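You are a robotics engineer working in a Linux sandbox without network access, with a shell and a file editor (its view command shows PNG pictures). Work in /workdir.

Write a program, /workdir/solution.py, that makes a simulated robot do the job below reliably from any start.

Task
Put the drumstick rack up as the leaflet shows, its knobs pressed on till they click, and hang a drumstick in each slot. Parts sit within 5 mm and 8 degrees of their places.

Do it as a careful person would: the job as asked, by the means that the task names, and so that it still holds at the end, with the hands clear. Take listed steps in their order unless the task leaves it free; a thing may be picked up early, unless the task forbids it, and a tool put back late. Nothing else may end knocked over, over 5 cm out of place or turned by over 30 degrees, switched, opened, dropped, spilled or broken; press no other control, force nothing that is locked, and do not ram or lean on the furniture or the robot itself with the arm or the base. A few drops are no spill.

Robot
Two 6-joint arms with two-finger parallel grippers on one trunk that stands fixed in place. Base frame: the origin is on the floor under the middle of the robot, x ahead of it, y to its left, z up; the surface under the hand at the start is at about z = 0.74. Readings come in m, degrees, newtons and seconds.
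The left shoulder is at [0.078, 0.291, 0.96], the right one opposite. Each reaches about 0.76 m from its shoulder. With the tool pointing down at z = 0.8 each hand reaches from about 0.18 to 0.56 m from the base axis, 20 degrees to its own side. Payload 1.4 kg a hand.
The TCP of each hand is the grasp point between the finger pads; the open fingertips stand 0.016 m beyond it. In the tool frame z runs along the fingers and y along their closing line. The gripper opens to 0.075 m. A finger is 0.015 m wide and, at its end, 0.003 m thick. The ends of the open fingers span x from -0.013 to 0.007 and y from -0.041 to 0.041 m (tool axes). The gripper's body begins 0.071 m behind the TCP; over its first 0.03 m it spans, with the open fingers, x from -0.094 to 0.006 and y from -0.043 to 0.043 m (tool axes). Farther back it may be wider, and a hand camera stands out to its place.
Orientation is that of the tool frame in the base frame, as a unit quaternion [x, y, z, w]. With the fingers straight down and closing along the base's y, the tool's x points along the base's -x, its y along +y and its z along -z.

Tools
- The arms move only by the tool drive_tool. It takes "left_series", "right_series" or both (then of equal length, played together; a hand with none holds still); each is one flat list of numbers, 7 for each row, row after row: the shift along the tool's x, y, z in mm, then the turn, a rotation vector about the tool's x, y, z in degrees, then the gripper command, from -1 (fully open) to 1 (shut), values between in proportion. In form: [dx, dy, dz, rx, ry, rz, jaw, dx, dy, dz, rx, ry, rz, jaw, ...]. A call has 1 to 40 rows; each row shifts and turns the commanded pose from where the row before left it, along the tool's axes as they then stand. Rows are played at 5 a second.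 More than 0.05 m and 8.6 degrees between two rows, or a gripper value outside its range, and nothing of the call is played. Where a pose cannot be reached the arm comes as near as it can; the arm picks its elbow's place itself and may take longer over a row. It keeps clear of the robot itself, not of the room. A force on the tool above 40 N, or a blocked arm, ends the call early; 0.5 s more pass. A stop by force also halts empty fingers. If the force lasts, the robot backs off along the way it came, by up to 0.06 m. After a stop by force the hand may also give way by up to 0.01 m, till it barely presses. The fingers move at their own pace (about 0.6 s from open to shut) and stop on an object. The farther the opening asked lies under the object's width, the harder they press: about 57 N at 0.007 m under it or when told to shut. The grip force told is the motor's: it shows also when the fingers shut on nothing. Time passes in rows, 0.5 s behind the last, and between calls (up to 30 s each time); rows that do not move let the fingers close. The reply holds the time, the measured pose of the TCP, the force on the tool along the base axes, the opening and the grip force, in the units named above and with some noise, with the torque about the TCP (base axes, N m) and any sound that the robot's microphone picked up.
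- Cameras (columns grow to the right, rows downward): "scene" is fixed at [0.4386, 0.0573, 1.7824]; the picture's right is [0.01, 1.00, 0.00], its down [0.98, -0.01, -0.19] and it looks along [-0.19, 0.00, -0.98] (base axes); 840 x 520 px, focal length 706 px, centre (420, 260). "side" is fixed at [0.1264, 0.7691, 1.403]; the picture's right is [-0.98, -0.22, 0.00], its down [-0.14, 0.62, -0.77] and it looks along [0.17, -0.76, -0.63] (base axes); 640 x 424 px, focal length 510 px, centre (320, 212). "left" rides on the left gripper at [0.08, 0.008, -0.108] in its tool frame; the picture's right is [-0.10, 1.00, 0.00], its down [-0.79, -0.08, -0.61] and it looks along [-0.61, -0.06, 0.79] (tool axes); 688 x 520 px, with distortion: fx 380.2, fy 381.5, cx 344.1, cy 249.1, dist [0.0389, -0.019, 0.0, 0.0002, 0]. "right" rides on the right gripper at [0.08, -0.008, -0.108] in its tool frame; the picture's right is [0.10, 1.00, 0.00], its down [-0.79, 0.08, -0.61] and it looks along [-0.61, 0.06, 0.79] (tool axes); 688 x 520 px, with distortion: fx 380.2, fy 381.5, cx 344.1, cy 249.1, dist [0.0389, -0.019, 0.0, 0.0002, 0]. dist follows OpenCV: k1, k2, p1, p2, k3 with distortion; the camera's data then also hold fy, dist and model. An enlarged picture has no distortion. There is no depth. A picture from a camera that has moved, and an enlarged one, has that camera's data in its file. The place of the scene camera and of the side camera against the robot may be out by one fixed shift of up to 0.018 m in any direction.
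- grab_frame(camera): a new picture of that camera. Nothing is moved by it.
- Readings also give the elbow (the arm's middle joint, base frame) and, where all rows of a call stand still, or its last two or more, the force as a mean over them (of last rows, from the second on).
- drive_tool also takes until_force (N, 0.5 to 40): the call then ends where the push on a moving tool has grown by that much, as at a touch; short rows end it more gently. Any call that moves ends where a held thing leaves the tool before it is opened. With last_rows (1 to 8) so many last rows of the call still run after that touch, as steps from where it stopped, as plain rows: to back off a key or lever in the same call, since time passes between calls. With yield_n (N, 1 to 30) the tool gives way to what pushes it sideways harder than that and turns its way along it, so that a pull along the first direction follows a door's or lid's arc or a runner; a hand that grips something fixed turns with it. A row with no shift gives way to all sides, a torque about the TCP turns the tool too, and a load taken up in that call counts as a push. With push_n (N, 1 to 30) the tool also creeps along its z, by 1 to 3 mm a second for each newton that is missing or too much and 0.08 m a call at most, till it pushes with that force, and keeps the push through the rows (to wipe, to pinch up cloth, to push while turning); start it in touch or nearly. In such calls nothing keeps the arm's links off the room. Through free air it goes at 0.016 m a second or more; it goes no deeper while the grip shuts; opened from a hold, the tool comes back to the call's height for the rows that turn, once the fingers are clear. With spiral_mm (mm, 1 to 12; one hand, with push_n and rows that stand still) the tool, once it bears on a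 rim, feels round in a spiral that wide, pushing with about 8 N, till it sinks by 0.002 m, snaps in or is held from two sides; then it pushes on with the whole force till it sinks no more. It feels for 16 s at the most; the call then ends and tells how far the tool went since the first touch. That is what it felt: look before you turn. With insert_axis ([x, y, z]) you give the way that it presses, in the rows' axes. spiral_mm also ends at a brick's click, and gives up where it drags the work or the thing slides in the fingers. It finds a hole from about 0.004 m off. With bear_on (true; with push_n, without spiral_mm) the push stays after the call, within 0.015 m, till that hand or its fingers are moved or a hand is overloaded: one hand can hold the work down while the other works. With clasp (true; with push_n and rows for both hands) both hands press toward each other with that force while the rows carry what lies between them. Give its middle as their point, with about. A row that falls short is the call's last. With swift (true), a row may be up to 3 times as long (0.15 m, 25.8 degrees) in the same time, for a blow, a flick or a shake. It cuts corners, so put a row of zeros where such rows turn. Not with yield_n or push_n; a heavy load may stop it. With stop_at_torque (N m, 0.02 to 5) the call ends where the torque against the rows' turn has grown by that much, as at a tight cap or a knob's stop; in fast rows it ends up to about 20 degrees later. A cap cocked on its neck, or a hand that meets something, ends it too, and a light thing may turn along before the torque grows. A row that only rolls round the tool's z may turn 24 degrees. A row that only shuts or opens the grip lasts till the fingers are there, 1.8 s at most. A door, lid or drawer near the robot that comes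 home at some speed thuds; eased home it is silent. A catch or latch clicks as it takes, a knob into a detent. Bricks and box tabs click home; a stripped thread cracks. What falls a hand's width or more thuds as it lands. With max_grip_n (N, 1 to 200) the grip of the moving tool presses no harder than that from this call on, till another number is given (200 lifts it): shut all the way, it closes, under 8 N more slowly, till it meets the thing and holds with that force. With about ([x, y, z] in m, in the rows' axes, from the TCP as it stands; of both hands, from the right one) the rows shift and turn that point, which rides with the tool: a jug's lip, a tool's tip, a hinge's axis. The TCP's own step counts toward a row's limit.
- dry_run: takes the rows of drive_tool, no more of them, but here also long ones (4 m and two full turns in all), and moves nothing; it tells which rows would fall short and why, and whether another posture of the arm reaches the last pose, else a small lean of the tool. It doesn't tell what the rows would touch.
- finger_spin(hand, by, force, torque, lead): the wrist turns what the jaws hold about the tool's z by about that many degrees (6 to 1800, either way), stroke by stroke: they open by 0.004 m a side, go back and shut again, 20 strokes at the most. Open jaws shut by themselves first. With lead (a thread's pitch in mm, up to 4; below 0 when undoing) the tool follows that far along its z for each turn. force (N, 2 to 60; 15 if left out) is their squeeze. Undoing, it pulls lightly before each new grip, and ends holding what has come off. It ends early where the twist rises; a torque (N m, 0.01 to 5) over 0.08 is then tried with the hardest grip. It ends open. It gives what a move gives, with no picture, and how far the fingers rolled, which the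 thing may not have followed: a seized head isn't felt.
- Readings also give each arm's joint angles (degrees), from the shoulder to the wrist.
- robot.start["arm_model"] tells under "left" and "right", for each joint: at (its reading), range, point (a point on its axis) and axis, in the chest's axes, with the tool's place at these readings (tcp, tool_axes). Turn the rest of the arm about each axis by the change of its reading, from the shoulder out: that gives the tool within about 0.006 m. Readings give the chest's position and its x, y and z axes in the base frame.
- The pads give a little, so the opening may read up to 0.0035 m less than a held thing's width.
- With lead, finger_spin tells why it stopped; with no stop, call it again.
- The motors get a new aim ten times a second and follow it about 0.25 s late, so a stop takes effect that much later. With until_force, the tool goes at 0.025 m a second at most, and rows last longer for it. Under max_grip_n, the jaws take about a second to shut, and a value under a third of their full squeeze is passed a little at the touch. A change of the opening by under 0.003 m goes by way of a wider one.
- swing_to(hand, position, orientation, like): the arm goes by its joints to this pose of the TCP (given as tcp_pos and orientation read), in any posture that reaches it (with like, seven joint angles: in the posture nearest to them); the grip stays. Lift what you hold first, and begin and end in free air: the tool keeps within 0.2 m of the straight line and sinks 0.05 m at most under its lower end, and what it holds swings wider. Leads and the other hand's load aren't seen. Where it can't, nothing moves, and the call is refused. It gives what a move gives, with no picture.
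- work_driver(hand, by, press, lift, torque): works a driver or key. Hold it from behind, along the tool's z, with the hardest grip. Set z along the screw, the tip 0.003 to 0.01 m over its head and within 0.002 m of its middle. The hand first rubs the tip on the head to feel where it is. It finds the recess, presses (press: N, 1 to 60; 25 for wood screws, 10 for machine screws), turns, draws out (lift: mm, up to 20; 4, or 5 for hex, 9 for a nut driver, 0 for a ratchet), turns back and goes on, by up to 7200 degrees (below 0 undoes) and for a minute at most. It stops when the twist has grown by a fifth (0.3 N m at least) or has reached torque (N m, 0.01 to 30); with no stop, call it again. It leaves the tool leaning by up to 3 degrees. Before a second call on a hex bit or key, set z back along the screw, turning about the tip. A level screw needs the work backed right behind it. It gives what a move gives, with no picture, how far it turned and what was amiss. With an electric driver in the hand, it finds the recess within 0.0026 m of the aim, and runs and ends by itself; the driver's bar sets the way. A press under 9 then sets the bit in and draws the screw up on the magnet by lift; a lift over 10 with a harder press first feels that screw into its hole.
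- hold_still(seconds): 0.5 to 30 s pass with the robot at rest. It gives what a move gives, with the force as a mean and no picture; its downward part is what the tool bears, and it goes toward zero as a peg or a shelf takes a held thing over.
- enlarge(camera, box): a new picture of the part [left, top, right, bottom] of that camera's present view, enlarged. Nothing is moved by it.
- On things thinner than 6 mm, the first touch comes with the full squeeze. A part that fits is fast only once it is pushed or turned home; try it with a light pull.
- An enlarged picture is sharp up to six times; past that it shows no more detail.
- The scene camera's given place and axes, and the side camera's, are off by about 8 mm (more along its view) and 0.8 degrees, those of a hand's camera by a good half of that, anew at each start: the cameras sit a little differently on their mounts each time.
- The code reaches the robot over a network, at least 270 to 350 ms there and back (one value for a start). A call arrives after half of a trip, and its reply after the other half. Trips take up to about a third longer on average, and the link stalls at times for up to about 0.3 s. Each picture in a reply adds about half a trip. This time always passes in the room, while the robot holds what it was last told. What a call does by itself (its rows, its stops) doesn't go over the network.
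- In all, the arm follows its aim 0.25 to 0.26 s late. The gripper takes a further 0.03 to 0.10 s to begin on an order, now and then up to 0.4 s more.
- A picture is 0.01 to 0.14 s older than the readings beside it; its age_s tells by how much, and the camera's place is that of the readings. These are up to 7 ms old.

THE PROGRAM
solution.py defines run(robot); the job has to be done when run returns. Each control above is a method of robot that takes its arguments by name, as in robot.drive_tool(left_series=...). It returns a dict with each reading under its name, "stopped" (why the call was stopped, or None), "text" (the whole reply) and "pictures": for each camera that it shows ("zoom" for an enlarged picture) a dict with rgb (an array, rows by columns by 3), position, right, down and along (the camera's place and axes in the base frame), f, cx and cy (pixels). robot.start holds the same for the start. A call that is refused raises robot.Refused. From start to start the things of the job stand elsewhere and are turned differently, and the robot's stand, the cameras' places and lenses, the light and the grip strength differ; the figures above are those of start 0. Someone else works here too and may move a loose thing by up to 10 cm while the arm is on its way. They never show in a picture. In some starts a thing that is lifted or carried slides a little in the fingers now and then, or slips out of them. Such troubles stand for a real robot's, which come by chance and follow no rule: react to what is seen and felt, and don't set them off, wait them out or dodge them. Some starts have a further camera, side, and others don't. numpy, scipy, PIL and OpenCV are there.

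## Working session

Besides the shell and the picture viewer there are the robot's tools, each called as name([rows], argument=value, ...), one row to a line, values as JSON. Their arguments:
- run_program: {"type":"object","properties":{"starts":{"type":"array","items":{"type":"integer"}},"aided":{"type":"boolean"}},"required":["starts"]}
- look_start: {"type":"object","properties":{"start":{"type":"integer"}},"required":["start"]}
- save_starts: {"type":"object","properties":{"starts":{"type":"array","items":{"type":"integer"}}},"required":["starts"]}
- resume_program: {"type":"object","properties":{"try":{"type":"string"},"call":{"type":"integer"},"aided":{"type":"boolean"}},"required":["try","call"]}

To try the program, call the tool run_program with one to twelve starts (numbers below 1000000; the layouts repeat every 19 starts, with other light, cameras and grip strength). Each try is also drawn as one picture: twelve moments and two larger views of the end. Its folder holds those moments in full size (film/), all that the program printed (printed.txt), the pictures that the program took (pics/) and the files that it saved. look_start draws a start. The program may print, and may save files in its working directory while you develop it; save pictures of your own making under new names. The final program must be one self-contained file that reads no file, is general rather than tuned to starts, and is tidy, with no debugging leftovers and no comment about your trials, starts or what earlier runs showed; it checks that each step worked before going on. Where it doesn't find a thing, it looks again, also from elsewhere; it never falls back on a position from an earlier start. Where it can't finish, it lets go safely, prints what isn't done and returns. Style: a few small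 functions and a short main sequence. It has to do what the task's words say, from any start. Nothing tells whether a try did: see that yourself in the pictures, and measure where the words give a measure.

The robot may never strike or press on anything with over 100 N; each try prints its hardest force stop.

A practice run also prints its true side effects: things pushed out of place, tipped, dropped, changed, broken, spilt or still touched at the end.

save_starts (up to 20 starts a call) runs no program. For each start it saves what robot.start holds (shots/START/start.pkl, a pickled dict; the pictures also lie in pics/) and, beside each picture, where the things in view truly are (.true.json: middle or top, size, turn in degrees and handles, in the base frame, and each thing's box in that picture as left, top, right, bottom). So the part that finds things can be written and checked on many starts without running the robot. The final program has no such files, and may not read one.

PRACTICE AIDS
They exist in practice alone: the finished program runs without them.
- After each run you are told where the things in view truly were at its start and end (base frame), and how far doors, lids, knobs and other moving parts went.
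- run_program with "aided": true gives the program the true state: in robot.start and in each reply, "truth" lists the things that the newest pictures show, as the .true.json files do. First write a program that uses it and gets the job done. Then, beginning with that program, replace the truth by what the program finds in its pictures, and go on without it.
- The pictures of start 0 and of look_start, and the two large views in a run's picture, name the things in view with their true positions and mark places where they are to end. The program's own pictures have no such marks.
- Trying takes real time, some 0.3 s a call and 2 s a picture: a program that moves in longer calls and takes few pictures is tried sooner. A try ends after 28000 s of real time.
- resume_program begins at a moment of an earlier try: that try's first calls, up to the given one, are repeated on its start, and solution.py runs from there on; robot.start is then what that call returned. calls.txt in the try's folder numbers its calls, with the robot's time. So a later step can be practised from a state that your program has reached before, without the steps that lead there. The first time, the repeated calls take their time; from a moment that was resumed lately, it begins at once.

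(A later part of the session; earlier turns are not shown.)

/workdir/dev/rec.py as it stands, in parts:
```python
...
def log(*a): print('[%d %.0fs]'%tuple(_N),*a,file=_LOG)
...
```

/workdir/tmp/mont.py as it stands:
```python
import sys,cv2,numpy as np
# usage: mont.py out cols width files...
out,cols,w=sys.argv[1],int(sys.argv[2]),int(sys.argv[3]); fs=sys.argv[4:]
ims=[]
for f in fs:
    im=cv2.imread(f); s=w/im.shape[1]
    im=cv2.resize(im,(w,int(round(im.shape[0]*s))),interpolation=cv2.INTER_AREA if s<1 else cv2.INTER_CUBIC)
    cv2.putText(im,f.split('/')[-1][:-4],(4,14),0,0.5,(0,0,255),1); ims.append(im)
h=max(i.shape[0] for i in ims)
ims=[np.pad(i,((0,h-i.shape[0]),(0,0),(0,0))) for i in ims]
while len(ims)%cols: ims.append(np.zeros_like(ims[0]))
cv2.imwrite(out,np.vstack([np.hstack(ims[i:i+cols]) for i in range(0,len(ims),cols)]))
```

run_program(starts=[20,25,16,19,100,102,103,104,105,106], aided=true)

```text
start 20: the program ran to its end; ended at 601 s after 192 calls; force stops 0; side effects: drum bar is still touched; picture: runs/016_start20/film.png
truly, at the start (base frame, m): rack post middle [0.37, -0.161, 0.77], turned -90.0 degrees; rack post middle [0.37, -0.226, 0.77], turned -90.0 degrees; slotted bar middle [0.225, 0.07, 0.766], turned -90.0 degrees; chicken drumstick middle [0.223, 0.399, 0.775], turned 3.0 degrees; chicken drumstick middle [0.274, 0.361, 0.775], turned 176.0 degrees; chicken drumstick middle [0.322, 0.399, 0.775], turned 2.0 degrees; chicken drumstick middle [0.365, 0.361, 0.775], turned -175.0 degrees; chicken drumstick middle [0.418, 0.399, 0.775], turned -2.0 degrees; post knob middle [0.245, -0.303, 0.764], turned -76.0 degrees; post knob middle [0.18, -0.207, 0.764], turned -122.0 degrees; steel chicken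 tray middle [0.32, 0.38, 0.761], turned -90.0 degrees; drip pan middle [0.37, 0.07, 0.771], turned -90.0 degrees; long yellow board middle [0.32, 0.09, 0.755], turned -90.0 degrees; drumstick rack leaflet middle [0.57, 0.09, 0.873], turned -90.0 degrees
truly, at the end (base frame, m): rack post middle [0.37, -0.08, 0.838], turned -15.0 degrees; rack post middle [0.37, 0.22, 0.838], turned -3.0 degrees; slotted bar middle [0.3, -0.412, 1.007], turned -145.0 degrees; chicken drumstick middle [0.223, 0.399, 0.775], turned 3.0 degrees; chicken drumstick middle [0.274, 0.361, 0.775], turned 176.0 degrees; chicken drumstick middle [0.322, 0.399, 0.775], turned 2.0 degrees; chicken drumstick middle [0.365, 0.361, 0.775], turned -175.0 degrees; chicken drumstick middle [0.418, 0.399, 0.775], turned -2.0 degrees; post knob middle [0.245, -0.303, 0.764], turned -76.0 degrees; post knob middle [0.18, -0.207, 0.764], turned -122.0 degrees; long yellow board middle [0.32, 0.09, 0.755], turned -90.0 degrees; drip pan middle [0.37, 0.07, 0.771], turned -90.0 degrees; steel chicken tray middle [0.32, 0.38, 0.761], turned -90.0 degrees; drumstick rack leaflet middle [0.57, 0.09, 0.873], turned -90.0 degrees
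Setback: the pan is not where it should be
Setback: the pan is not where it should be
Setback: the pan is not where it should be
EXC ValueError: matmul: Input operand 1 has a mismatch in its core dimension 0, with gufunc signature (n?,k),(k,m?)->(n?,m?) (size 4 is different from 0)

start 25: the program ran to its end; ended at 1114 s after 425 calls; force stops 0; side effects: none; picture: runs/016_start25/film.png
truly, at the start (base frame, m): rack post middle [0.37, -0.16, 0.77], turned -90.0 degrees; rack post middle [0.37, -0.225, 0.77], turned -90.0 degrees; slotted bar middle [0.225, 0.07, 0.766], turned -90.0 degrees; chicken drumstick middle [0.223, 0.399, 0.775], turned 3.0 degrees; chicken drumstick middle [0.274, 0.361, 0.775], turned 176.0 degrees; chicken drumstick middle [0.322, 0.399, 0.775], turned 2.0 degrees; chicken drumstick middle [0.364, 0.361, 0.775], turned -175.0 degrees; chicken drumstick middle [0.418, 0.399, 0.775], turned -2.0 degrees; post knob middle [0.43, -0.291, 0.764], turned 46.0 degrees; post knob middle [0.371, -0.306, 0.764], turned -175.0 degrees; drip pan middle [0.37, 0.07, 0.771], turned -90.0 degrees; long yellow board middle [0.32, 0.09, 0.755], turned -90.0 degrees; steel chicken tray middle [0.32, 0.38, 0.761], turned -90.0 degrees; drumstick rack leaflet middle [0.57, 0.09, 0.873], turned -90.0 degrees
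truly, at the end (base frame, m): rack post middle [0.371, -0.08, 0.838], turned -19.0 degrees; rack post middle [0.37, 0.22, 0.838], turned -2.0 degrees; slotted bar middle [0.371, 0.07, 0.902], turned -90.0 degrees; chicken drumstick middle [0.371, 0.069, 0.859], turned 91.0 degrees; chicken drumstick middle [0.372, -0.037, 0.859], turned 90.0 degrees; chicken drumstick middle [0.374, 0.121, 0.859], turned 91.0 degrees; chicken drumstick middle [0.369, 0.175, 0.859], turned 91.0 degrees; chicken drumstick middle [0.372, 0.014, 0.859], turned 91.0 degrees; post knob middle [0.371, 0.219, 0.917], turned 74.0 degrees; post knob middle [0.371, -0.081, 0.917], turned 65.0 degrees; steel chicken tray middle [0.32, 0.38, 0.761], turned -90.0 degrees; long yellow board middle [0.32, 0.09, 0.755], turned -90.0 degrees
Setback: the drumstick slipped out of the fingers
Setback: the drumstick is not where it should be
Setback: the drumstick slipped out of the fingers

start 16: the program ran to its end; ended at 821 s after 355 calls; force stops 0; side effects: none; picture: runs/016_start16/film.png
truly, at the start (base frame, m): rack post middle [0.42, -0.11, 0.77], turned -90.0 degrees; rack post middle [0.42, -0.175, 0.77], turned -90.0 degrees; slotted bar middle [0.275, 0.12, 0.766], turned -90.0 degrees; chicken drumstick middle [0.273, 0.449, 0.775], turned 3.0 degrees; chicken drumstick middle [0.324, 0.411, 0.775], turned 176.0 degrees; chicken drumstick middle [0.372, 0.449, 0.775], turned 2.0 degrees; chicken drumstick middle [0.414, 0.411, 0.775], turned -175.0 degrees; chicken drumstick middle [0.468, 0.449, 0.775], turned -2.0 degrees; post knob middle [0.389, -0.279, 0.764], turned -48.0 degrees; post knob middle [0.265, -0.193, 0.764], turned -80.0 degrees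; long yellow board middle [0.37, 0.14, 0.755], turned -90.0 degrees; drip pan middle [0.42, 0.12, 0.771], turned -90.0 degrees; steel chicken tray middle [0.37, 0.43, 0.761], turned -90.0 degrees; drumstick rack leaflet middle [0.62, 0.14, 0.873], turned -90.0 degrees
truly, at the end (base frame, m): rack post middle [0.42, -0.03, 0.838], turned 0.0 degrees; rack post middle [0.42, 0.27, 0.838], turned 2.0 degrees; slotted bar middle [0.419, 0.12, 0.902], turned -90.0 degrees; chicken drumstick middle [0.421, 0.173, 0.859], turned -90.0 degrees; chicken drumstick middle [0.42, 0.014, 0.859], turned 91.0 degrees; chicken drumstick middle [0.419, 0.067, 0.859], turned 91.0 degrees; chicken drumstick middle [0.42, 0.12, 0.859], turned 91.0 degrees; chicken drumstick middle [0.42, 0.226, 0.859], turned 91.0 degrees; post knob middle [0.42, -0.03, 0.917], turned 38.0 degrees; post knob middle [0.42, 0.27, 0.917], turned -15.0 degrees; steel chicken tray middle [0.37, 0.43, 0.761], turned -90.0 degrees; long yellow board middle [0.37, 0.14, 0.755], turned -90.0 degrees; drip pan middle [0.42, 0.12, 0.771], turned -90.0 degrees

start 19: the program ran to its end; ended at 1141 s after 349 calls; force stops 2, the hardest at 47 N; side effects: drum post0 on the floor; drum bar on the floor; drum knob0 on the floor; picture: runs/016_start19/film.png
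truly, at the start (base frame, m): rack post middle [0.42, -0.21, 0.77], turned -90.0 degrees; rack post middle [0.42, -0.275, 0.77], turned -90.0 degrees; slotted bar middle [0.275, 0.02, 0.766], turned -90.0 degrees; chicken drumstick middle [0.273, 0.349, 0.775], turned 3.0 degrees; chicken drumstick middle [0.324, 0.311, 0.775], turned 176.0 degrees; chicken drumstick middle [0.372, 0.349, 0.775], turned 2.0 degrees; chicken drumstick middle [0.414, 0.311, 0.775], turned -175.0 degrees; chicken drumstick middle [0.468, 0.349, 0.775], turned -2.0 degrees; post knob middle [0.333, -0.11, 0.764], turned 165.0 degrees; post knob middle [0.254, -0.278, 0.764], turned -41.0 degrees; long yellow board middle [0.37, 0.04, 0.755], turned -90.0 degrees; drip pan middle [0.42, 0.02, 0.771], turned -90.0 degrees; steel chicken tray middle [0.37, 0.33, 0.761], turned -90.0 degrees; drumstick rack leaflet middle [0.624, 0.029, 0.873], turned -91.0 degrees
truly, at the end (base frame, m): rack post middle [0.042, -0.836, 0.006], turned -150.0 degrees; rack post middle [0.42, 0.171, 0.838], turned 3.0 degrees; slotted bar middle [0.375, -0.769, 0.004], turned 69.0 degrees; chicken drumstick middle [0.273, 0.349, 0.775], turned 3.0 degrees; chicken drumstick middle [0.324, 0.311, 0.775], turned 176.0 degrees; chicken drumstick middle [0.372, 0.349, 0.775], turned 2.0 degrees; chicken drumstick middle [0.414, 0.311, 0.775], turned -175.0 degrees; chicken drumstick middle [0.468, 0.349, 0.775], turned -2.0 degrees; post knob middle [0.103, -1.66, 0.011], turned 100.0 degrees; post knob middle [0.446, -0.334, 0.764], turned -125.0 degrees; steel chicken tray middle [0.37, 0.33, 0.761], turned -90.0 degrees
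Setback: the right knob did not go into its place
Setback: stopped in row 22 (right hand): the force on the tool passed its limit at 47 N (the readings are from after the stop); the commanded pose is now the measured one
Setback: stopped in row 23 (right hand): the force on the tool passed its limit at 45 N (the readings are from after the stop); the commanded pose is now the measured one
Setback: no loose post is to be seen
Setback: no loose post is to be seen
Setback: no loose post is to be seen
Setback: no loose post is to be seen
Setback: no loose post is to be seen
Setback: no loose post is to be seen
Not done: the right post
Not done: the bar
Not done: the left knob
Not done: the right knob
Not done: the drumstick 1 from the right
Not done: the drumstick 2 from the right
Not done: the drumstick 3 from the right
Not done: the drumstick 4 from the right
Not done: the drumstick 5 from the right

start 100: the program ran to its end; ended at 458 s after 134 calls; force stops 0; side effects: none; picture: runs/016_start100/film.png
truly, at the start (base frame, m): rack post middle [0.42, -0.211, 0.77], turned -90.0 degrees; rack post middle [0.42, -0.276, 0.77], turned -90.0 degrees; slotted bar middle [0.275, 0.02, 0.766], turned -90.0 degrees; chicken drumstick middle [0.273, 0.349, 0.775], turned 3.0 degrees; chicken drumstick middle [0.324, 0.311, 0.775], turned 176.0 degrees; chicken drumstick middle [0.372, 0.349, 0.775], turned 2.0 degrees; chicken drumstick middle [0.415, 0.311, 0.775], turned -175.0 degrees; chicken drumstick middle [0.468, 0.349, 0.775], turned -2.0 degrees; post knob middle [0.26, -0.176, 0.764], turned 31.0 degrees; post knob middle [0.276, -0.314, 0.764], turned 166.0 degrees; long yellow board middle [0.37, 0.04, 0.755], turned -90.0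 degrees; drip pan middle [0.42, 0.02, 0.771], turned -90.0 degrees; steel chicken tray middle [0.37, 0.33, 0.761], turned -90.0 degrees; drumstick rack leaflet middle [0.625, 0.012, 0.873], turned -91.0 degrees
truly, at the end (base frame, m): rack post middle [0.42, 0.17, 0.838], turned -3.0 degrees; rack post middle [0.42, -0.276, 0.77], turned -90.0 degrees; slotted bar middle [0.275, 0.02, 0.766], turned -90.0 degrees; chicken drumstick middle [0.273, 0.349, 0.775], turned 3.0 degrees; chicken drumstick middle [0.324, 0.311, 0.775], turned 176.0 degrees; chicken drumstick middle [0.372, 0.349, 0.775], turned 2.0 degrees; chicken drumstick middle [0.415, 0.311, 0.775], turned -175.0 degrees; chicken drumstick middle [0.468, 0.349, 0.775], turned -2.0 degrees; post knob middle [0.26, -0.176, 0.764], turned 31.0 degrees; post knob middle [0.276, -0.314, 0.764], turned 166.0 degrees; steel chicken tray middle [0.37, 0.33, 0.761], turned -90.0 degrees
Setback: no post can be reached
Setback: the post lies the other way round
Setback: the post is not where it should be
Setback: no post can be reached
Setback: the post lies the other way round
Setback: no post can be reached
Setback: the post lies the other way round
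Not done: the right post
Not done: the bar
Not done: the left knob
Not done: the right knob
Not done: the drumstick 1 from the right
Not done: the drumstick 2 from the right
Not done: the drumstick 3 from the right
Not done: the drumstick 4 from the right
Not done: the drumstick 5 from the right

start 102: the program ran to its end; ended at 1156 s after 450 calls; force stops 0; side effects: none; picture: runs/016_start102/film.png
truly, at the start (base frame, m): rack post middle [0.42, -0.11, 0.77], turned -90.0 degrees; rack post middle [0.42, -0.175, 0.77], turned -90.0 degrees; slotted bar middle [0.275, 0.12, 0.766], turned -90.0 degrees; chicken drumstick middle [0.273, 0.449, 0.775], turned 3.0 degrees; chicken drumstick middle [0.324, 0.411, 0.775], turned 176.0 degrees; chicken drumstick middle [0.372, 0.449, 0.775], turned 2.0 degrees; chicken drumstick middle [0.414, 0.411, 0.775], turned -175.0 degrees; chicken drumstick middle [0.468, 0.449, 0.775], turned -2.0 degrees; post knob middle [0.331, -0.236, 0.764], turned -171.0 degrees; post knob middle [0.265, -0.238, 0.764], turned -52.0 degrees; steel chicken tray middle [0.37, 0.43, 0.761], turned -90.0 degrees; long yellow board middle [0.37, 0.14, 0.755], turned -90.0 degrees; drip pan middle [0.42, 0.12, 0.771], turned -90.0 degrees; drumstick rack leaflet middle [0.62, 0.14, 0.873], turned -90.0 degrees
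truly, at the end (base frame, m): rack post middle [0.42, -0.03, 0.838], turned -18.0 degrees; rack post middle [0.42, 0.27, 0.838], turned -2.0 degrees; slotted bar middle [0.421, 0.12, 0.902], turned -90.0 degrees; chicken drumstick middle [0.421, 0.014, 0.859], turned -89.0 degrees; chicken drumstick middle [0.421, 0.12, 0.859], turned 90.0 degrees; chicken drumstick middle [0.421, 0.067, 0.859], turned 90.0 degrees; chicken drumstick middle [0.421, 0.225, 0.859], turned 91.0 degrees; chicken drumstick middle [0.421, 0.173, 0.859], turned 90.0 degrees; post knob middle [0.42, -0.03, 0.917], turned 19.0 degrees; post knob middle [0.421, 0.27, 0.917], turned 164.0 degrees; steel chicken tray middle [0.37, 0.43, 0.761], turned -90.0 degrees; long yellow board middle [0.37, 0.14, 0.755], turned -90.0 degrees; drip pan middle [0.42, 0.12, 0.771], turned -90.0 degrees
Setback: the drumstick slipped out of the fingers
Setback: the drumstick slipped out of the fingers
Setback: the drumstick slipped out of the fingers

start 103: the program ran to its end; ended at 1052 s after 417 calls; force stops 0; side effects: none; picture: runs/016_start103/film.png
truly, at the start (base frame, m): rack post middle [0.37, -0.16, 0.77], turned -90.0 degrees; rack post middle [0.37, -0.225, 0.77], turned -90.0 degrees; slotted bar middle [0.225, 0.07, 0.766], turned -90.0 degrees; chicken drumstick middle [0.223, 0.399, 0.775], turned 3.0 degrees; chicken drumstick middle [0.274, 0.361, 0.775], turned 176.0 degrees; chicken drumstick middle [0.322, 0.399, 0.775], turned 2.0 degrees; chicken drumstick middle [0.364, 0.361, 0.775], turned -175.0 degrees; chicken drumstick middle [0.418, 0.399, 0.775], turned -2.0 degrees; post knob middle [0.21, -0.317, 0.764], turned -146.0 degrees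; post knob middle [0.282, 0.029, 0.764], turned 8.0 degrees; steel chicken tray middle [0.32, 0.38, 0.761], turned -90.0 degrees; drip pan middle [0.37, 0.07, 0.771], turned -90.0 degrees; long yellow board middle [0.32, 0.09, 0.755], turned -90.0 degrees; drumstick rack leaflet middle [0.578, 0.048, 0.873], turned -91.0 degrees
truly, at the end (base frame, m): rack post middle [0.37, 0.22, 0.838], turned -4.0 degrees; rack post middle [0.37, -0.08, 0.838], turned -1.0 degrees; slotted bar middle [0.371, 0.071, 0.902], turned -90.0 degrees; chicken drumstick middle [0.371, 0.018, 0.859], turned 90.0 degrees; chicken drumstick middle [0.371, -0.037, 0.859], turned 90.0 degrees; chicken drumstick middle [0.37, 0.07, 0.859], turned 89.0 degrees; chicken drumstick middle [0.369, 0.123, 0.859], turned 91.0 degrees; chicken drumstick middle [0.37, 0.177, 0.859], turned 89.0 degrees; post knob middle [0.37, -0.08, 0.917], turned 89.0 degrees; post knob middle [0.37, 0.22, 0.917], turned -10.0 degrees; steel chicken tray middle [0.32, 0.38, 0.761], turned -90.0 degrees; long yellow board middle [0.32, 0.09, 0.755], turned -90.0 degrees
Setback: the pan is not where it should be
Setback: the drumstick is not where it should be
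Setback: the drumstick is not where it should be
Setback: the drumstick is not where it should be

start 104: the program ran to its end; ended at 120 s after 41 calls; force stops 0; side effects: drum post0 is still touched; picture: runs/016_start104/film.png
truly, at the start (base frame, m): rack post middle [0.42, -0.21, 0.77], turned -90.0 degrees; rack post middle [0.42, -0.275, 0.77], turned -90.0 degrees; slotted bar middle [0.275, 0.02, 0.766], turned -90.0 degrees; chicken drumstick middle [0.273, 0.349, 0.775], turned 3.0 degrees; chicken drumstick middle [0.324, 0.311, 0.775], turned 176.0 degrees; chicken drumstick middle [0.372, 0.349, 0.775], turned 2.0 degrees; chicken drumstick middle [0.414, 0.311, 0.775], turned -175.0 degrees; chicken drumstick middle [0.468, 0.349, 0.775], turned -2.0 degrees; post knob middle [0.266, -0.223, 0.764], turned 41.0 degrees; post knob middle [0.316, -0.371, 0.764], turned 71.0 degrees; drip pan middle [0.42, 0.02, 0.771], turned -90.0 degrees; long yellow board middle [0.37, 0.04, 0.755], turned -90.0 degrees; steel chicken tray middle [0.37, 0.33, 0.761], turned -90.0 degrees; drumstick rack leaflet middle [0.62, 0.04, 0.873], turned -90.0 degrees
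truly, at the end (base frame, m): rack post middle [0.266, -0.442, 1.004], turned -52.0 degrees; rack post middle [0.42, -0.275, 0.77], turned -90.0 degrees; slotted bar middle [0.275, 0.02, 0.766], turned -90.0 degrees; chicken drumstick middle [0.273, 0.349, 0.775], turned 3.0 degrees; chicken drumstick middle [0.324, 0.311, 0.775], turned 176.0 degrees; chicken drumstick middle [0.372, 0.349, 0.775], turned 2.0 degrees; chicken drumstick middle [0.414, 0.311, 0.775], turned -175.0 degrees; chicken drumstick middle [0.468, 0.349, 0.775], turned -2.0 degrees; post knob middle [0.266, -0.223, 0.764], turned 41.0 degrees; post knob middle [0.316, -0.371, 0.764], turned 71.0 degrees; steel chicken tray middle [0.37, 0.33, 0.761], turned -90.0 degrees; long yellow board middle [0.37, 0.04, 0.755], turned -90.0 degrees; drip pan middle [0.42, 0.02, 0.771], turned -90.0 degrees
Setback: the post cannot be brought to its place in this grip
EXC ValueError: matmul: Input operand 1 has a mismatch in its core dimension 0, with gufunc signature (n?,k),(k,m?)->(n?,m?) (size 4 is different from 0)

start 105: the program ran to its end; ended at 828 s after 347 calls; force stops 0; side effects: none; picture: runs/016_start105/film.png
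truly, at the start (base frame, m): rack post middle [0.42, -0.211, 0.77], turned -90.0 degrees; rack post middle [0.42, -0.276, 0.77], turned -90.0 degrees; slotted bar middle [0.275, 0.02, 0.766], turned -90.0 degrees; chicken drumstick middle [0.273, 0.349, 0.775], turned 3.0 degrees; chicken drumstick middle [0.324, 0.311, 0.775], turned 176.0 degrees; chicken drumstick middle [0.372, 0.349, 0.775], turned 2.0 degrees; chicken drumstick middle [0.415, 0.311, 0.775], turned -175.0 degrees; chicken drumstick middle [0.468, 0.349, 0.775], turned -2.0 degrees; post knob middle [0.33, -0.052, 0.764], turned -84.0 degrees; post knob middle [0.427, -0.372, 0.764], turned 68.0 degrees; steel chicken tray middle [0.37, 0.33, 0.761], turned -90.0 degrees; long yellow board middle [0.37, 0.04, 0.755], turned -90.0 degrees; drip pan middle [0.42, 0.02, 0.771], turned -90.0 degrees; drumstick rack leaflet middle [0.62, 0.04, 0.873], turned -90.0 degrees
truly, at the end (base frame, m): rack post middle [0.42, -0.13, 0.838], turned -17.0 degrees; rack post middle [0.42, 0.171, 0.838], turned 12.0 degrees; slotted bar middle [0.421, 0.02, 0.902], turned -90.0 degrees; chicken drumstick middle [0.422, 0.02, 0.859], turned 88.0 degrees; chicken drumstick middle [0.422, -0.086, 0.859], turned 90.0 degrees; chicken drumstick middle [0.422, 0.073, 0.859], turned 91.0 degrees; chicken drumstick middle [0.422, -0.033, 0.859], turned -90.0 degrees; chicken drumstick middle [0.42, 0.126, 0.859], turned 91.0 degrees; post knob middle [0.42, 0.171, 0.917], turned -51.0 degrees; post knob middle [0.42, -0.129, 0.917], turned 102.0 degrees; steel chicken tray middle [0.37, 0.33, 0.761], turned -90.0 degrees

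start 106: the program ran to its end; ended at 972 s after 360 calls; force stops 0; side effects: none; picture: runs/016_start106/film.png
truly, at the start (base frame, m): rack post middle [0.42, -0.11, 0.77], turned -90.0 degrees; rack post middle [0.42, -0.175, 0.77], turned -90.0 degrees; slotted bar middle [0.275, 0.12, 0.766], turned -90.0 degrees; chicken drumstick middle [0.273, 0.449, 0.775], turned 3.0 degrees; chicken drumstick middle [0.324, 0.411, 0.775], turned 176.0 degrees; chicken drumstick middle [0.372, 0.449, 0.775], turned 2.0 degrees; chicken drumstick middle [0.414, 0.411, 0.775], turned -175.0 degrees; chicken drumstick middle [0.468, 0.449, 0.775], turned -2.0 degrees; post knob middle [0.472, -0.227, 0.764], turned 55.0 degrees; post knob middle [0.393, -0.277, 0.764], turned -36.0 degrees; long yellow board middle [0.37, 0.14, 0.755], turned -90.0 degrees; drip pan middle [0.42, 0.12, 0.771], turned -90.0 degrees; steel chicken tray middle [0.37, 0.43, 0.761], turned -90.0 degrees; drumstick rack leaflet middle [0.632, 0.022, 0.873], turned -90.0 degrees
truly, at the end (base frame, m): rack post middle [0.42, -0.03, 0.838], turned -21.0 degrees; rack post middle [0.42, 0.27, 0.838], turned 20.0 degrees; slotted bar middle [0.42, 0.12, 0.902], turned -90.0 degrees; chicken drumstick middle [0.273, 0.449, 0.775], turned 3.0 degrees; chicken drumstick middle [0.324, 0.411, 0.775], turned 176.0 degrees; chicken drumstick middle [0.372, 0.449, 0.775], turned 2.0 degrees; chicken drumstick middle [0.414, 0.411, 0.775], turned -175.0 degrees; chicken drumstick middle [0.468, 0.449, 0.775], turned -2.0 degrees; post knob middle [0.296, -0.031, 0.765], turned -113.0 degrees; post knob middle [0.393, -0.277, 0.764], turned -36.0 degrees; steel chicken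 tray middle [0.37, 0.43, 0.761], turned -90.0 degrees; long yellow board middle [0.37, 0.14, 0.755], turned -90.0 degrees; drip pan middle [0.42, 0.12, 0.771], turned -90.0 degrees
Setback: the knob slipped out of the fingers
Setback: something is in the hand's way
Setback: something is in the hand's way
Setback: something is in the hand's way
Setback: something is in the hand's way
Setback: the knob is not where it should be
Setback: something is in the hand's way
Not done: the left knob
Not done: the right knob
Not done: the drumstick 1 from the right
Not done: the drumstick 2 from the right
Not done: the drumstick 3 from the right
Not done: the drumstick 4 from the right
Not done: the drumstick 5 from the right
```

```bash
cd /workdir; cat > dev/lg.sh <<'EOF'
#!/bin/bash
# lg.sh RUN from to [width]
awk -F'[][ ]' -v a=$2 -v b=$3 '/^\[/{n=$2} n>=a && n<=b' /workdir/runs/$1/log.txt | grep -vE "\] (board|tray) \[" | sed -E 's/ (boar|tray):[0-9.]+//g; s/ [0-9.]+s$//; s/  +/ /g' | uniq | cut -c1-${4:-200}
EOF
chmod +x dev/lg.sh; dev/lg.sh 016_start104 22 60 | sed -E 's/ drum:[0-9.]+//g' | head -70
```

```text
[23 64s] study ['right'] pan:0.92 bar:0.77 post:0.48 post:0.58 L[0.1, -0.0, -0.1] R[-0.4, -0.4, -1.0]
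[23 64s] err post[3.9, -0.8, 0.6]
[24 65s] SAVED call 24
[24 65s] doubt post [0.97 0.58 0.43]
[24 65s] doubt post [0.89 0.7 0.54]
[24 65s] grasp 13.176470588235293 ('right', 'post', array([ 343.92, -210.53, 770.33])) (array([ 0., 0., 99.]), 12, 16, 0, 0, 8.5, 0)
[26 73s] study ['right'] pan:0.81 post:0.71 post:0.89 L[0.2, 0.2, 0.0] R[0.4, -0.6, 0.2]
[26 73s] err post[4.4, -0.6, 0.6]
[26 73s] strayed? post 0.71 0.79 [-3.16 0.15 -3.15 0.01 0.32 0. ] 
[26 73s] strayed? post 0.71 0.76 [154.96 -0.66 -3.95 1.01 179.57 0.86] 
[28 76s] study ['right'] pan:0.78 post:0.72 post:0.87 L[0.1, -0.0, 0.0] R[-0.2, 0.4, -0.0]
[28 76s] err post[4.7, -0.7, 0.6]
[28 76s] strayed? post 0.73 0.78 [-3.37 0.17 -2.64 0.01 0.28 -0.06] 
[28 76s] strayed? post 0.73 0.74 [154.29 -0.82 -3.59 1.15 179.68 0.21] 
[29 80s] at grasp [-0.39 -0.86 -0.58 -0.2 0.15 -0.15] [-0.03 -0.15 1.33]
[30 81s] opening 10.9 [0.01 0.36 1.77]
[32 84s] study ['right'] pan:0.79 post:0.69 post:0.87 L[-0.0, 0.0, -0.0] R[0.1, 0.0, -0.4]
[32 84s] err post[4.7, 0.2, 1.3] yaw -90.0 tilt 90 (est 89) GRIP [-0.2, 0.0, -0.3, -0.0, -0.6, -0.0]
[32 84s] strayed? post 0.69 0.75 [ 2.01 0.08 1.95 -0.02 3.4 -0.15] 
[35 100s] study ['right'] post:0.88 L[0.0, 0.0, 0.0] R[0.0, 0.0, 0.0]
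[35 100s] err post[-0.9, 1.2, 7.6] yaw -3.0 tilt 3 (est 6) GRIP [1.3, 0.1, 1.4, -0.0, 4.0, -0.1]
[35 100s] strayed? post 0.81 0.85 [-0.99 -0.07 0.58 0.04 0.16 0.13] 
[35 100s] SETBACK the post cannot be brought to its place in this grip
[39 113s] study ['scene'] pan:0.90 bar:0.92 post:0.55 knob:0.54 knob:0.54 L[0.3, 0.0, -0.1] R[0.0, -0.0, -0.1]
[39 113s] err GRIP [1.3, 0.1, 1.4, -0.0, 4.0, -0.1]
[41 119s] study ['left'] pan:0.85 bar:0.91 post:0.56 L[0.1, -0.3, 0.2] R[-0.0, 0.0, -0.1]
[41 119s] err GRIP [1.3, 0.1, 1.4, -0.0, 4.0, -0.1]
[41 119s] pan [(1.06, 419, 20, 755, 'K'), (0.9, 419, 20, 755, ''), (-0.07, 419, -108, 755, ''), (-0.12, 302, 44, 755, ''), (-0.21, 300, -38, 755, '')]
[41 119s] bar [(1.07, 274, 20, 762, 'K'), (0.91, 274, 20, 762, ''), (0.49, 274, -33, 762, ''), (0.35, 275, 73, 762, ''), (0.21, 274, -86, 762, '')]
[41 119s] post [(0.82, 338, -274, 771, 'K'), (0.68, 338, -268, 768, ''), (0.58, 497, -266, 774, ''), (0.29, 420, 170, 759, 'S'), (0.21, 420, 170, 759, 'S'), (0.18, 474, 184, 767, ''), (0.12, 474, 22, 
[41 119s] knob [(0.97, 264, -223, 754, 'K'), (0.97, 314, -371, 754, 'K'), (0.54, 264, -223, 755, ''), (0.54, 314, -371, 755, ''), (0.39, 304, -369, 766, ''), (0.39, 265, -222, 775, ''), (0.39, 313, -3
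[41 119s] drumstick [(0.94, 329, 364, 771, 'K'), (0.91, 410, 364, 773, 'K'), (0.89, 277, 297, 771, 'K'), (0.81, 374, 296, 773, 'K'), (0.77, 467, 295, 772, 'K'), (0.75, 329, 365, 772, ''), (0.73, 410, 
[41 119s] Traceback (most recent call last):
 File "solution.py", line 1734, in run
 try: _run(r)
 ~~~~^^^
 File "solution.py", line 1666, in run
 assemble(cell)
 ~~~~~~~~^^^^^^
 File "solution.py", line 1632, in assemble
 recover(cell, afresh=setbacks[seat] % 4 == 3)
 ~~~~~~~^^^^^^^^^^^^^^^^^^^^^^^^^^^^^^^^^^^^^^
 File "solution.py", line 1622, in recover
 empty_hands(cell)
 ~~~~~~~~~~~^^^^^^
 File "solution.py", line 1605, in empty_hands
 put_down(cell, arm, free_places(cell, arm.load, arm.point())[:150])
 ~~~~~~~~^^^^^^^^^^^^^^^^^^^^^^^^^^^^^^^^^^^^^^^^^^^^^^^^^^^^^^^^^^^
 File "solution.py", line 1463, in put_down
 way = carry_to(cell, arm, [way for place in places for way in ways_down(thing.kind, place)])
 File "solution.py", line 1424, in carry_to
 if (way := way_for_load(cell, arm, ways)) is None:
 ~~~~~~~~~~~~^^^^^^^^^^^^^^^^^
 File "solution.py", line 1418, in way_for_load
 return next((way for way in found if way is not None), None)
 File "solution.py", line 1418, in <genexpr>
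 return next((way for way in found if way is not None), None)
 ^^^^^
 File "solution.py", line 1417, in <genexpr>
 found = (best_way(room, ways @ turn(Y * lean), hold)[1] for lean in LEANS.get(arm.load.kind, [0]))
 ~~~~~^~~~~~~~~~~~~~~~
ValueError: matmul: Input operand 1 has a mismatch in its core dimension 0, with gufunc signature (n?,k),(k,m?)->(n?,m?) (size 4 is different from 0)

[41 119s] real 222 s {'drive_tool': [23, 97.7], 'grab_frame': [18, 26.9]} cpu 32
```

```bash
cd /workdir; dev/lg.sh 016_start100 44 100 | grep -vE "\] (pan|bar|knob|drumstick) \[" | sed -E 's/ (drum|knob):[0-9.]+//g' | head -70; python tmp/mont.py tmp/m.png 2 800 runs/016_start104/v026.jpg runs/016_start104/v028.jpg runs/016_start104/v035.jpg runs/016_start104/v023.jpg
```

```text
[44 122s] study ['right', 'left'] pan:0.74 bar:0.66 post:0.48 post:0.64 L[0.0, 0.1, 0.1] R[0.0, -0.0, 0.1]
[44 122s] err post[1.7, -1.4, 0.0] yaw -3.0 tilt 0 (est 0) knob[-2.0, -2.2, -1.0] GRIP [1.8, 0.1, -2.2, -0.0, -0.3, 0.0]
[44 122s] strayed? post 0.63 0.67 [ 3.44 -0.41 -0.07 -0.23 -8.34 1.66] 
[44 122s] doubt post [0.38 0.33 0.53]
[48 130s] guide [ 0. 0. 32.5] [ 0.08 -0.1 -1.24 -0.09 -0.21 -0.16] F [ 2.71 2.24 -3.59]
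[49 131s] guide [ 0. 0. 24.] [ 0.82 -0.93 2.19 -0.03 -0.16 -0.22] F [-1.93 -1.76 0.96]
[50 133s] guide [-0. 0. 9.] [ 0.45 -0.07 -0.93 -0.22 0.32 0.01] F [-2.3 -2.5 1.24]
[52 133s] study ['right', 'left'] pan:0.73 bar:0.66 post:0.51 post:0.64 L[0.1, 0.1, 0.1] R[-0.3, 0.1, -0.1]
[52 133s] err post[0.9, -1.9, -0.7] yaw -4.0 tilt 0 (est 0) knob[-1.8, -2.3, -1.0] GRIP [1.8, 0.1, -2.2, -0.0, -0.3, 0.0]
[52 133s] strayed? post 0.64 0.71 [-1.79 0.43 3.59 0. -2.45 0.41] 
[52 133s] misfit 2.52505253160611 6.735488938184333 0.7758293778643898
[56 138s] study ['left', 'right'] pan:0.74 bar:0.65 post:0.49 post:0.81 L[0.3, 0.1, 0.2] R[-1.5, 0.5, -0.0]
[56 138s] err knob[-1.4, -2.3, -0.8]
[56 138s] strayed? post 0.82 0.81 [-0.13 0.15 -0.05 -0.04 0.1 0. ] 
[56 138s] INSTALLED left post 0.0771341561710402 [ 0. 0.06 -0.04 -0.08 0.22 -0. ]
[57 141s] SAVED call 57
[57 141s] doubt post [0.97 0.59 0.31]
[57 141s] grasp 0 None None
[57 141s] SETBACK no post can be reached
[60 167s] study ['scene'] pan:0.85 bar:0.95 post:0.55 post:0.39 L[-0.2, 0.1, -0.1] R[0.2, 0.0, -0.0]
[62 172s] study ['left'] pan:0.87 bar:0.82 post:0.81 post:0.29 L[0.2, -0.3, 0.0] R[0.1, 0.1, -0.0]
[64 179s] study ['right'] pan:0.84 bar:0.88 post:0.72 post:0.63 L[0.1, -0.1, 0.0] R[-0.2, -0.0, 0.2]
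[64 179s] post [(1.08, 420, 169, 759, 'K'), (0.75, 420, 169, 759, 'S'), (0.62, 420, 169, 754, 'S'), (0.57, 340, -277, 769, ''), (0.48, 497, -276, 775, ''), (0.4, 349, -287, 738, 'K'), (0.21, 480, 11, 
[65 188s] SAVED call 65
[65 188s] doubt post [6.51 7.4 8.04]
[65 188s] watch right from [-260.36 -217.98 17.21]
[68 198s] study ['right', 'right'] pan:0.66 post:0.66 L[0.3, 0.1, 0.9] R[0.7, -0.4, -0.1]
[68 198s] err post[-8.6, 16.3, -13.0]
[68 198s] strayed? post 0.58 0.59 [ 1.27 2.04 -0.93 0.13 -0.33 -0.38] 
[68 198s] strayed? post 0.58 0.65 [148.79 19.07 -3.6 -9.77 178.79 0.52] 
[68 198s] strayed? pan 0.67 0.66 [-0.71 -0.37 -0.02 0. 0. 0.29] 
[68 198s] doubt post [5.37 3.59 1.08]
[68 198s] watch right from [-116.49 -318.96 17.21]
[71 205s] study ['right', 'right'] pan:0.63 post:0.77 post:0.48 L[-0.3, 0.2, 0.2] R[-1.1, -0.8, -1.9]
[71 205s] err post[-7.0, 17.3, -12.9] drum[0.7, -0.5, 2.6] drum[-0.2, -0.8, 2.7]
[71 205s] strayed? post 0.45 0.64 [ 0.77 9.1 -1.71 0.02 -0.33 2.89] YES
[71 205s] strayed? post 0.64 0.75 [159.45 28.51 -2.67 -24.38 178.07 2.48] YES
[71 205s] SETBACK the post lies the other way round
[74 216s] study ['scene'] pan:0.86 bar:0.95 post:0.56 post:0.05 L[-0.0, -0.0, -0.0] R[0.0, -0.0, 0.0]
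[74 216s] err drum[0.9, -0.3, 2.6] drum[-0.2, -0.9, 2.7]
[76 221s] study ['left'] pan:0.87 bar:0.84 post:0.81 post:0.01 L[0.3, 0.1, -0.1] R[0.0, -0.0, 0.0]
[76 221s] err bar[-0.4, -0.6, 2.6] drum[0.8, -0.5, 2.6] drum[-0.2, -0.8, 2.8] drum[0.9, -0.5, 2.3] drum[0.5, -0.8, 2.6]
[78 228s] study ['right'] pan:0.86 bar:0.88 post:0.68 post:0.02 L[0.1, 0.0, 0.0] R[0.2, -0.0, 0.1]
[78 228s] err bar[-0.2, -0.7, 2.5] drum[-0.2, -0.8, 3.0] drum[0.5, -0.8, 2.7]
[78 228s] post [(1.07, 420, 169, 760, 'K'), (0.74, 420, 169, 760, 'S'), (0.64, 420, 169, 760, 'S'), (0.58, 339, -277, 769, ''), (0.53, 499, -277, 771, ''), (0.25, 252, 435, 774, ''), (0.22, 345, 437, 
[79 236s] SAVED call 79
[79 236s] doubt post [6.27 7.36 8.04]
[79 236s] watch right from [-195.07 -277.94 17.21]
[82 245s] study ['right', 'right'] pan:0.79 post:0.58 post:0.69 L[0.2, 0.0, 0.2] R[-0.2, 0.6, -0.1]
[82 245s] err post[-4.1, 21.2, -12.7]
[82 245s] strayed? post 0.62 0.69 [ 0.63 3.94 -0.84 -0.04 -0.28 -1. ] 
[82 245s] strayed? post 0.62 0.68 [159.49 27.02 -3.64 -25.16 177.71 0.87] 
[82 245s] strayed? pan 0.63 0.62 [-1.7 -4.4 0.14 -0.01 -0. -0.17] 
[82 245s] doubt post [3.1 3.89 1.27]
[82 245s] watch right from [ 84.22 -172.33 56.65]
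[85 253s] study ['right', 'right'] pan:0.82 bar:0.78 post:0.71 post:0.62 L[-0.1, 0.1, -0.0] R[0.8, 0.4, 2.2]
[85 253s] err drum[1.1, -0.4, 2.9] drum[1.4, 0.4, 2.4] drum[0.2, -0.7, 3.3] drum[1.3, -0.4, 2.7] drum[0.9, -0.7, 3.0]
[85 253s] strayed? post 0.42 0.68 [-2.2 9.55 2.56 -0.36 0.9 1.6 ] YES
[85 253s] strayed? post 0.7 0.61 [165.59 18.83 -6.8 -14.85 178.8 4.32] 
[85 253s] strayed? pan 0.76 0.76 [ 0.72 -3.24 0.04 0. 0. 0.09] 
[85 253s] doubt post [1.24 2.37 1.46]
[85 253s] watch right from [-172.33 84.22 56.65]
[88 264s] study ['right', 'right'] pan:0.85 post:0.03 L[-0.1, 0.1, -0.1] R[0.5, -0.4, 0.5]
[88 264s] strayed? post 0.03 0.41 [ 4.74 -13.51 25.21 0.06 -2.85 -4.91] 
[88 264s] strayed? post 0.03 0.2 [ 163.5 7.75 10.78 21.54 -174.16 -4.72] 
[88 264s] SETBACK the post is not where it should be
[91 278s] study ['scene'] pan:0.86 bar:0.95 post:0.57 post:0.06 L[-0.0, 0.0, -0.0] R[0.0, -0.0, 0.0]
[91 278s] err drum[1.1, -0.1, 2.8] drum[1.2, 0.7, 2.2] drum[0.1, -0.7, 3.2] drum[1.2, -0.2, 2.4] drum[0.8, -0.6, 2.6]
[93 283s] study ['left'] pan:0.88 bar:0.84 post:0.83 post:0.08 L[-0.1, -0.3, 0.2] R[0.0, 0.0, -0.0]
[93 283s] err bar[-0.0, -0.4, 2.6] drum[1.1, -0.3, 2.8] drum[1.3, 0.6, 2.4] drum[0.2, -0.5, 3.1] drum[1.2, -0.2, 2.5] drum[0.9, -0.6, 2.8]
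```

View /workdir/tmp/m.png

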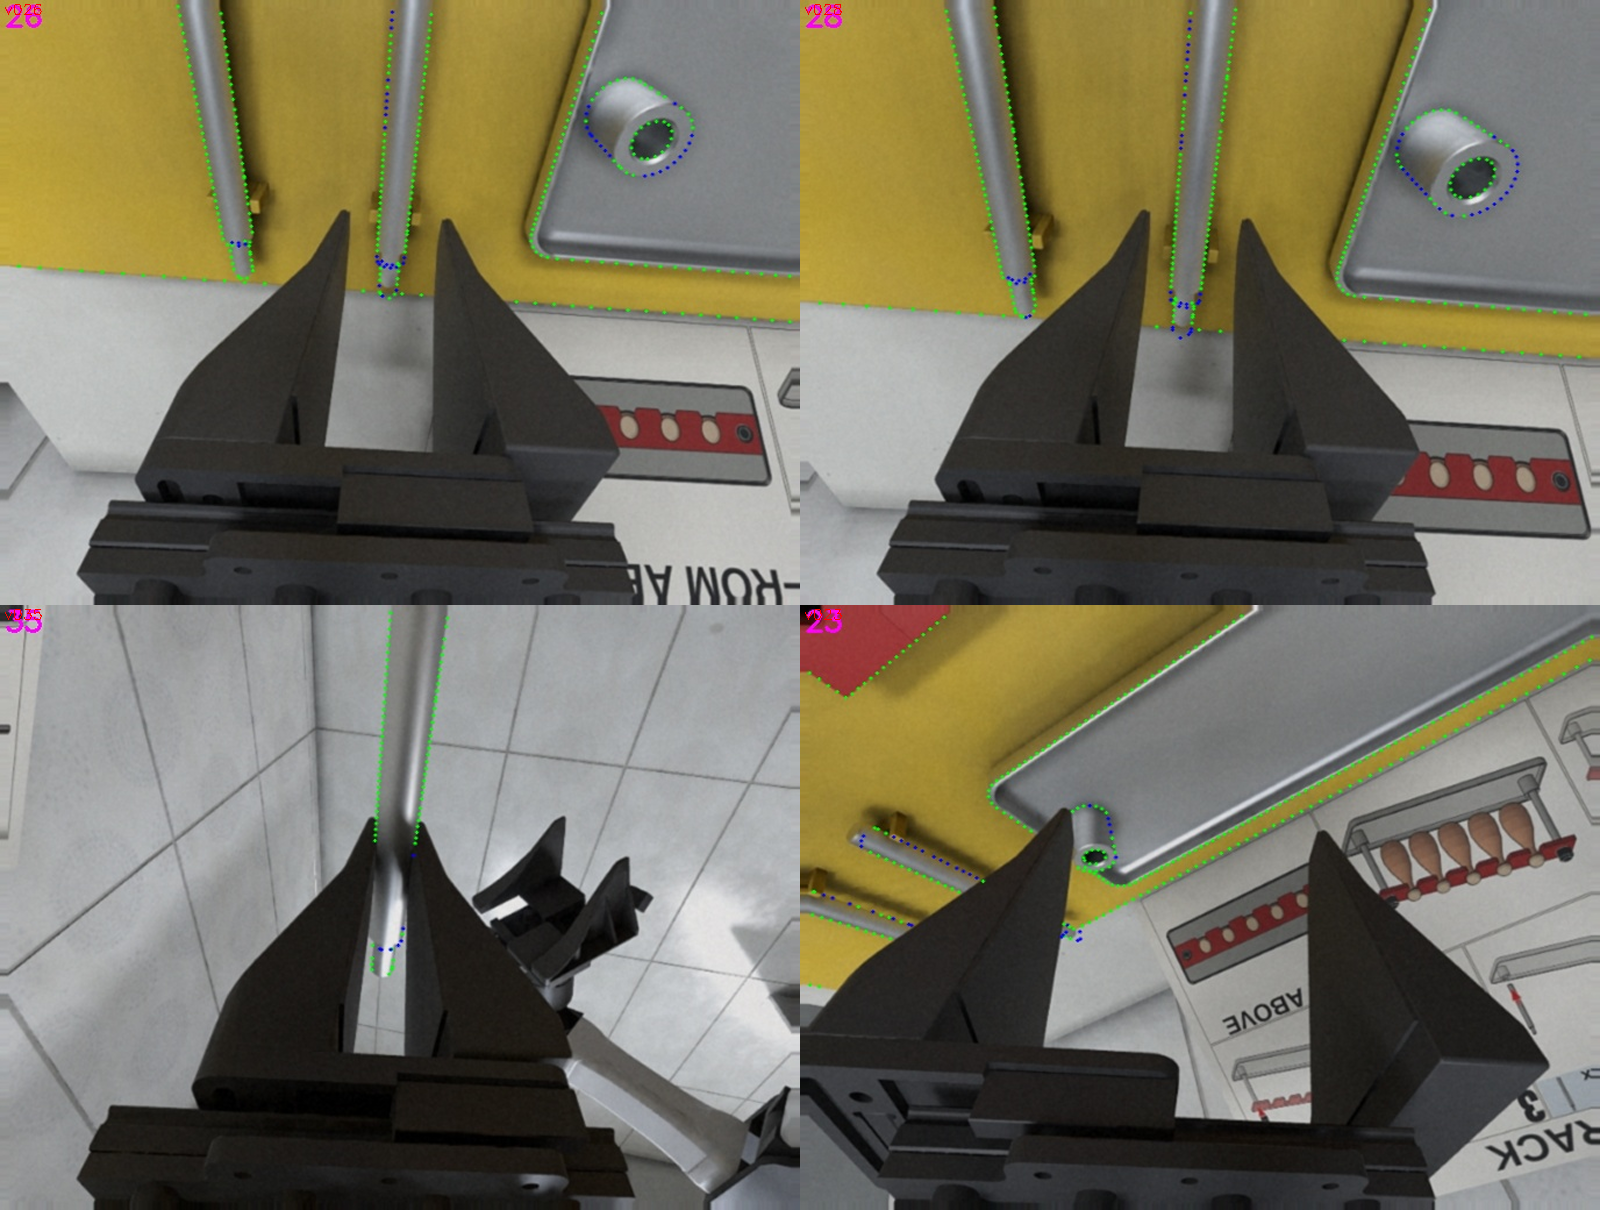

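```bash
cd /workdir; dev/lg.sh 016_start100 8 34 | grep -vE "\] (pan|bar|knob|drumstick) \[" | sed -E 's/ (drum|knob):[0-9.]+//g' | head -40; cd runs/016_start100;  python ../../tmp/mont.py /workdir/tmp/m.png 3 640 v011.jpg v015.jpg v019.jpg v068.jpg v071.jpg v088.jpg
```

```text
[9 19s] study ['left'] bar:0.81 pan:0.86 L[-1.0, 0.5, -0.9] R[0.2, -0.0, 0.1]
[11 26s] study ['right'] bar:0.85 pan:0.86 L[-1.1, 0.0, 0.6] R[3.0, 1.0, -0.6]
[11 26s] post [(0.67, 339, -277, 768, ''), (0.65, 339, -213, 769, ''), (0.59, 499, -214, 769, ''), (0.57, 498, -279, 769, ''), (0.22, 420, 168, 758, 'S'), (0.14, 418, -132, 758, 'S'), (0.13, 489, 420,
[13 39s] study ['left'] pan:0.89 bar:0.88 post:0.69 post:0.69 L[-0.5, 0.2, -0.6] R[-0.0, 0.1, 0.1]
[13 39s] err post[1.0, 3.6, -19.5] knob[-1.8, -5.0, -1.7] drum[-0.4, -2.0, 1.8]
[15 44s] study ['right'] pan:0.88 bar:0.91 post:0.78 L[-0.1, 0.2, 0.2] R[1.6, -0.1, -0.1]
[15 44s] err drum[-0.4, -1.8, 1.8]
[17 50s] study ['left'] pan:0.84 L[-1.0, -1.0, 0.2] R[-0.1, 0.4, -0.1]
[17 50s] err drum[-2.4, -1.2, 1.8]
[19 55s] study ['right'] pan:0.88 bar:0.54 post:0.74 post:0.88 L[0.0, -0.3, 0.1] R[-0.5, 0.4, 0.3]
[19 55s] err knob[-2.6, -1.8, -1.2]
[21 60s] study ['left'] pan:0.86 bar:0.85 L[0.1, 0.1, -0.3] R[0.0, -0.0, 0.1]
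[21 60s] err drum[-2.3, -1.6, 1.8]
[23 64s] study ['right'] pan:0.93 bar:0.79 post:0.22 post:0.52 L[-0.0, 0.0, -0.2] R[0.6, -0.5, -0.6]
[23 64s] err knob[-1.6, -1.3, -1.4]
[24 66s] SAVED call 24
[24 66s] doubt post [1.08 0.75 0.64]
[24 66s] doubt post [0.76 0.6 0.43]
[24 66s] grasp 13.176470588235293 ('right', 'post', array([ 340.21, -211.29, 769.81])) (array([ 0., 0., 99.]), 12, 16, 0, 0, 8.5, 0)
[26 75s] study ['right'] pan:0.78 post:0.24 post:0.81 L[0.1, -0.1, 0.1] R[0.1, 0.6, 0.6]
[26 75s] strayed? post 0.8 0.79 [ 0.49 -0.19 -2.87 -0.08 -0.01 0.12] 
[26 75s] strayed? post 0.8 0.77 [158.57 -1.71 -3.85 2.09 178.98 0.68] 
[28 78s] study ['right'] pan:0.74 post:0.23 post:0.78 L[0.1, 0.0, 0.0] R[-0.0, 0.1, -0.0]
[28 78s] strayed? post 0.78 0.82 [ 0.17 0.02 -2.78 -0.06 -0.27 0.04] 
[28 78s] strayed? post 0.78 0.81 [157.8 -1.67 -2.83 2.12 179.15 0.04] 
[29 81s] at grasp [-0.2 0.55 0.77 0. -0.26 0.13] [-0.78 0.38 1.79]
[30 83s] opening 11.0 [1.57 0.13 1.31]
[32 86s] study ['right'] pan:0.78 post:0.22 post:0.75 L[0.0, 0.0, 0.0] R[0.0, -0.0, -0.0]
[32 86s] err post[-0.9, -1.7, 0.1] yaw -90.0 tilt 90 (est 90) GRIP [-0.0, 0.2, -0.8, 0.0, -0.0, -0.0]
[32 86s] strayed? post 0.75 0.76 [-0.28 -0.01 -0.78 0.01 -0.64 -0.01] 
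```

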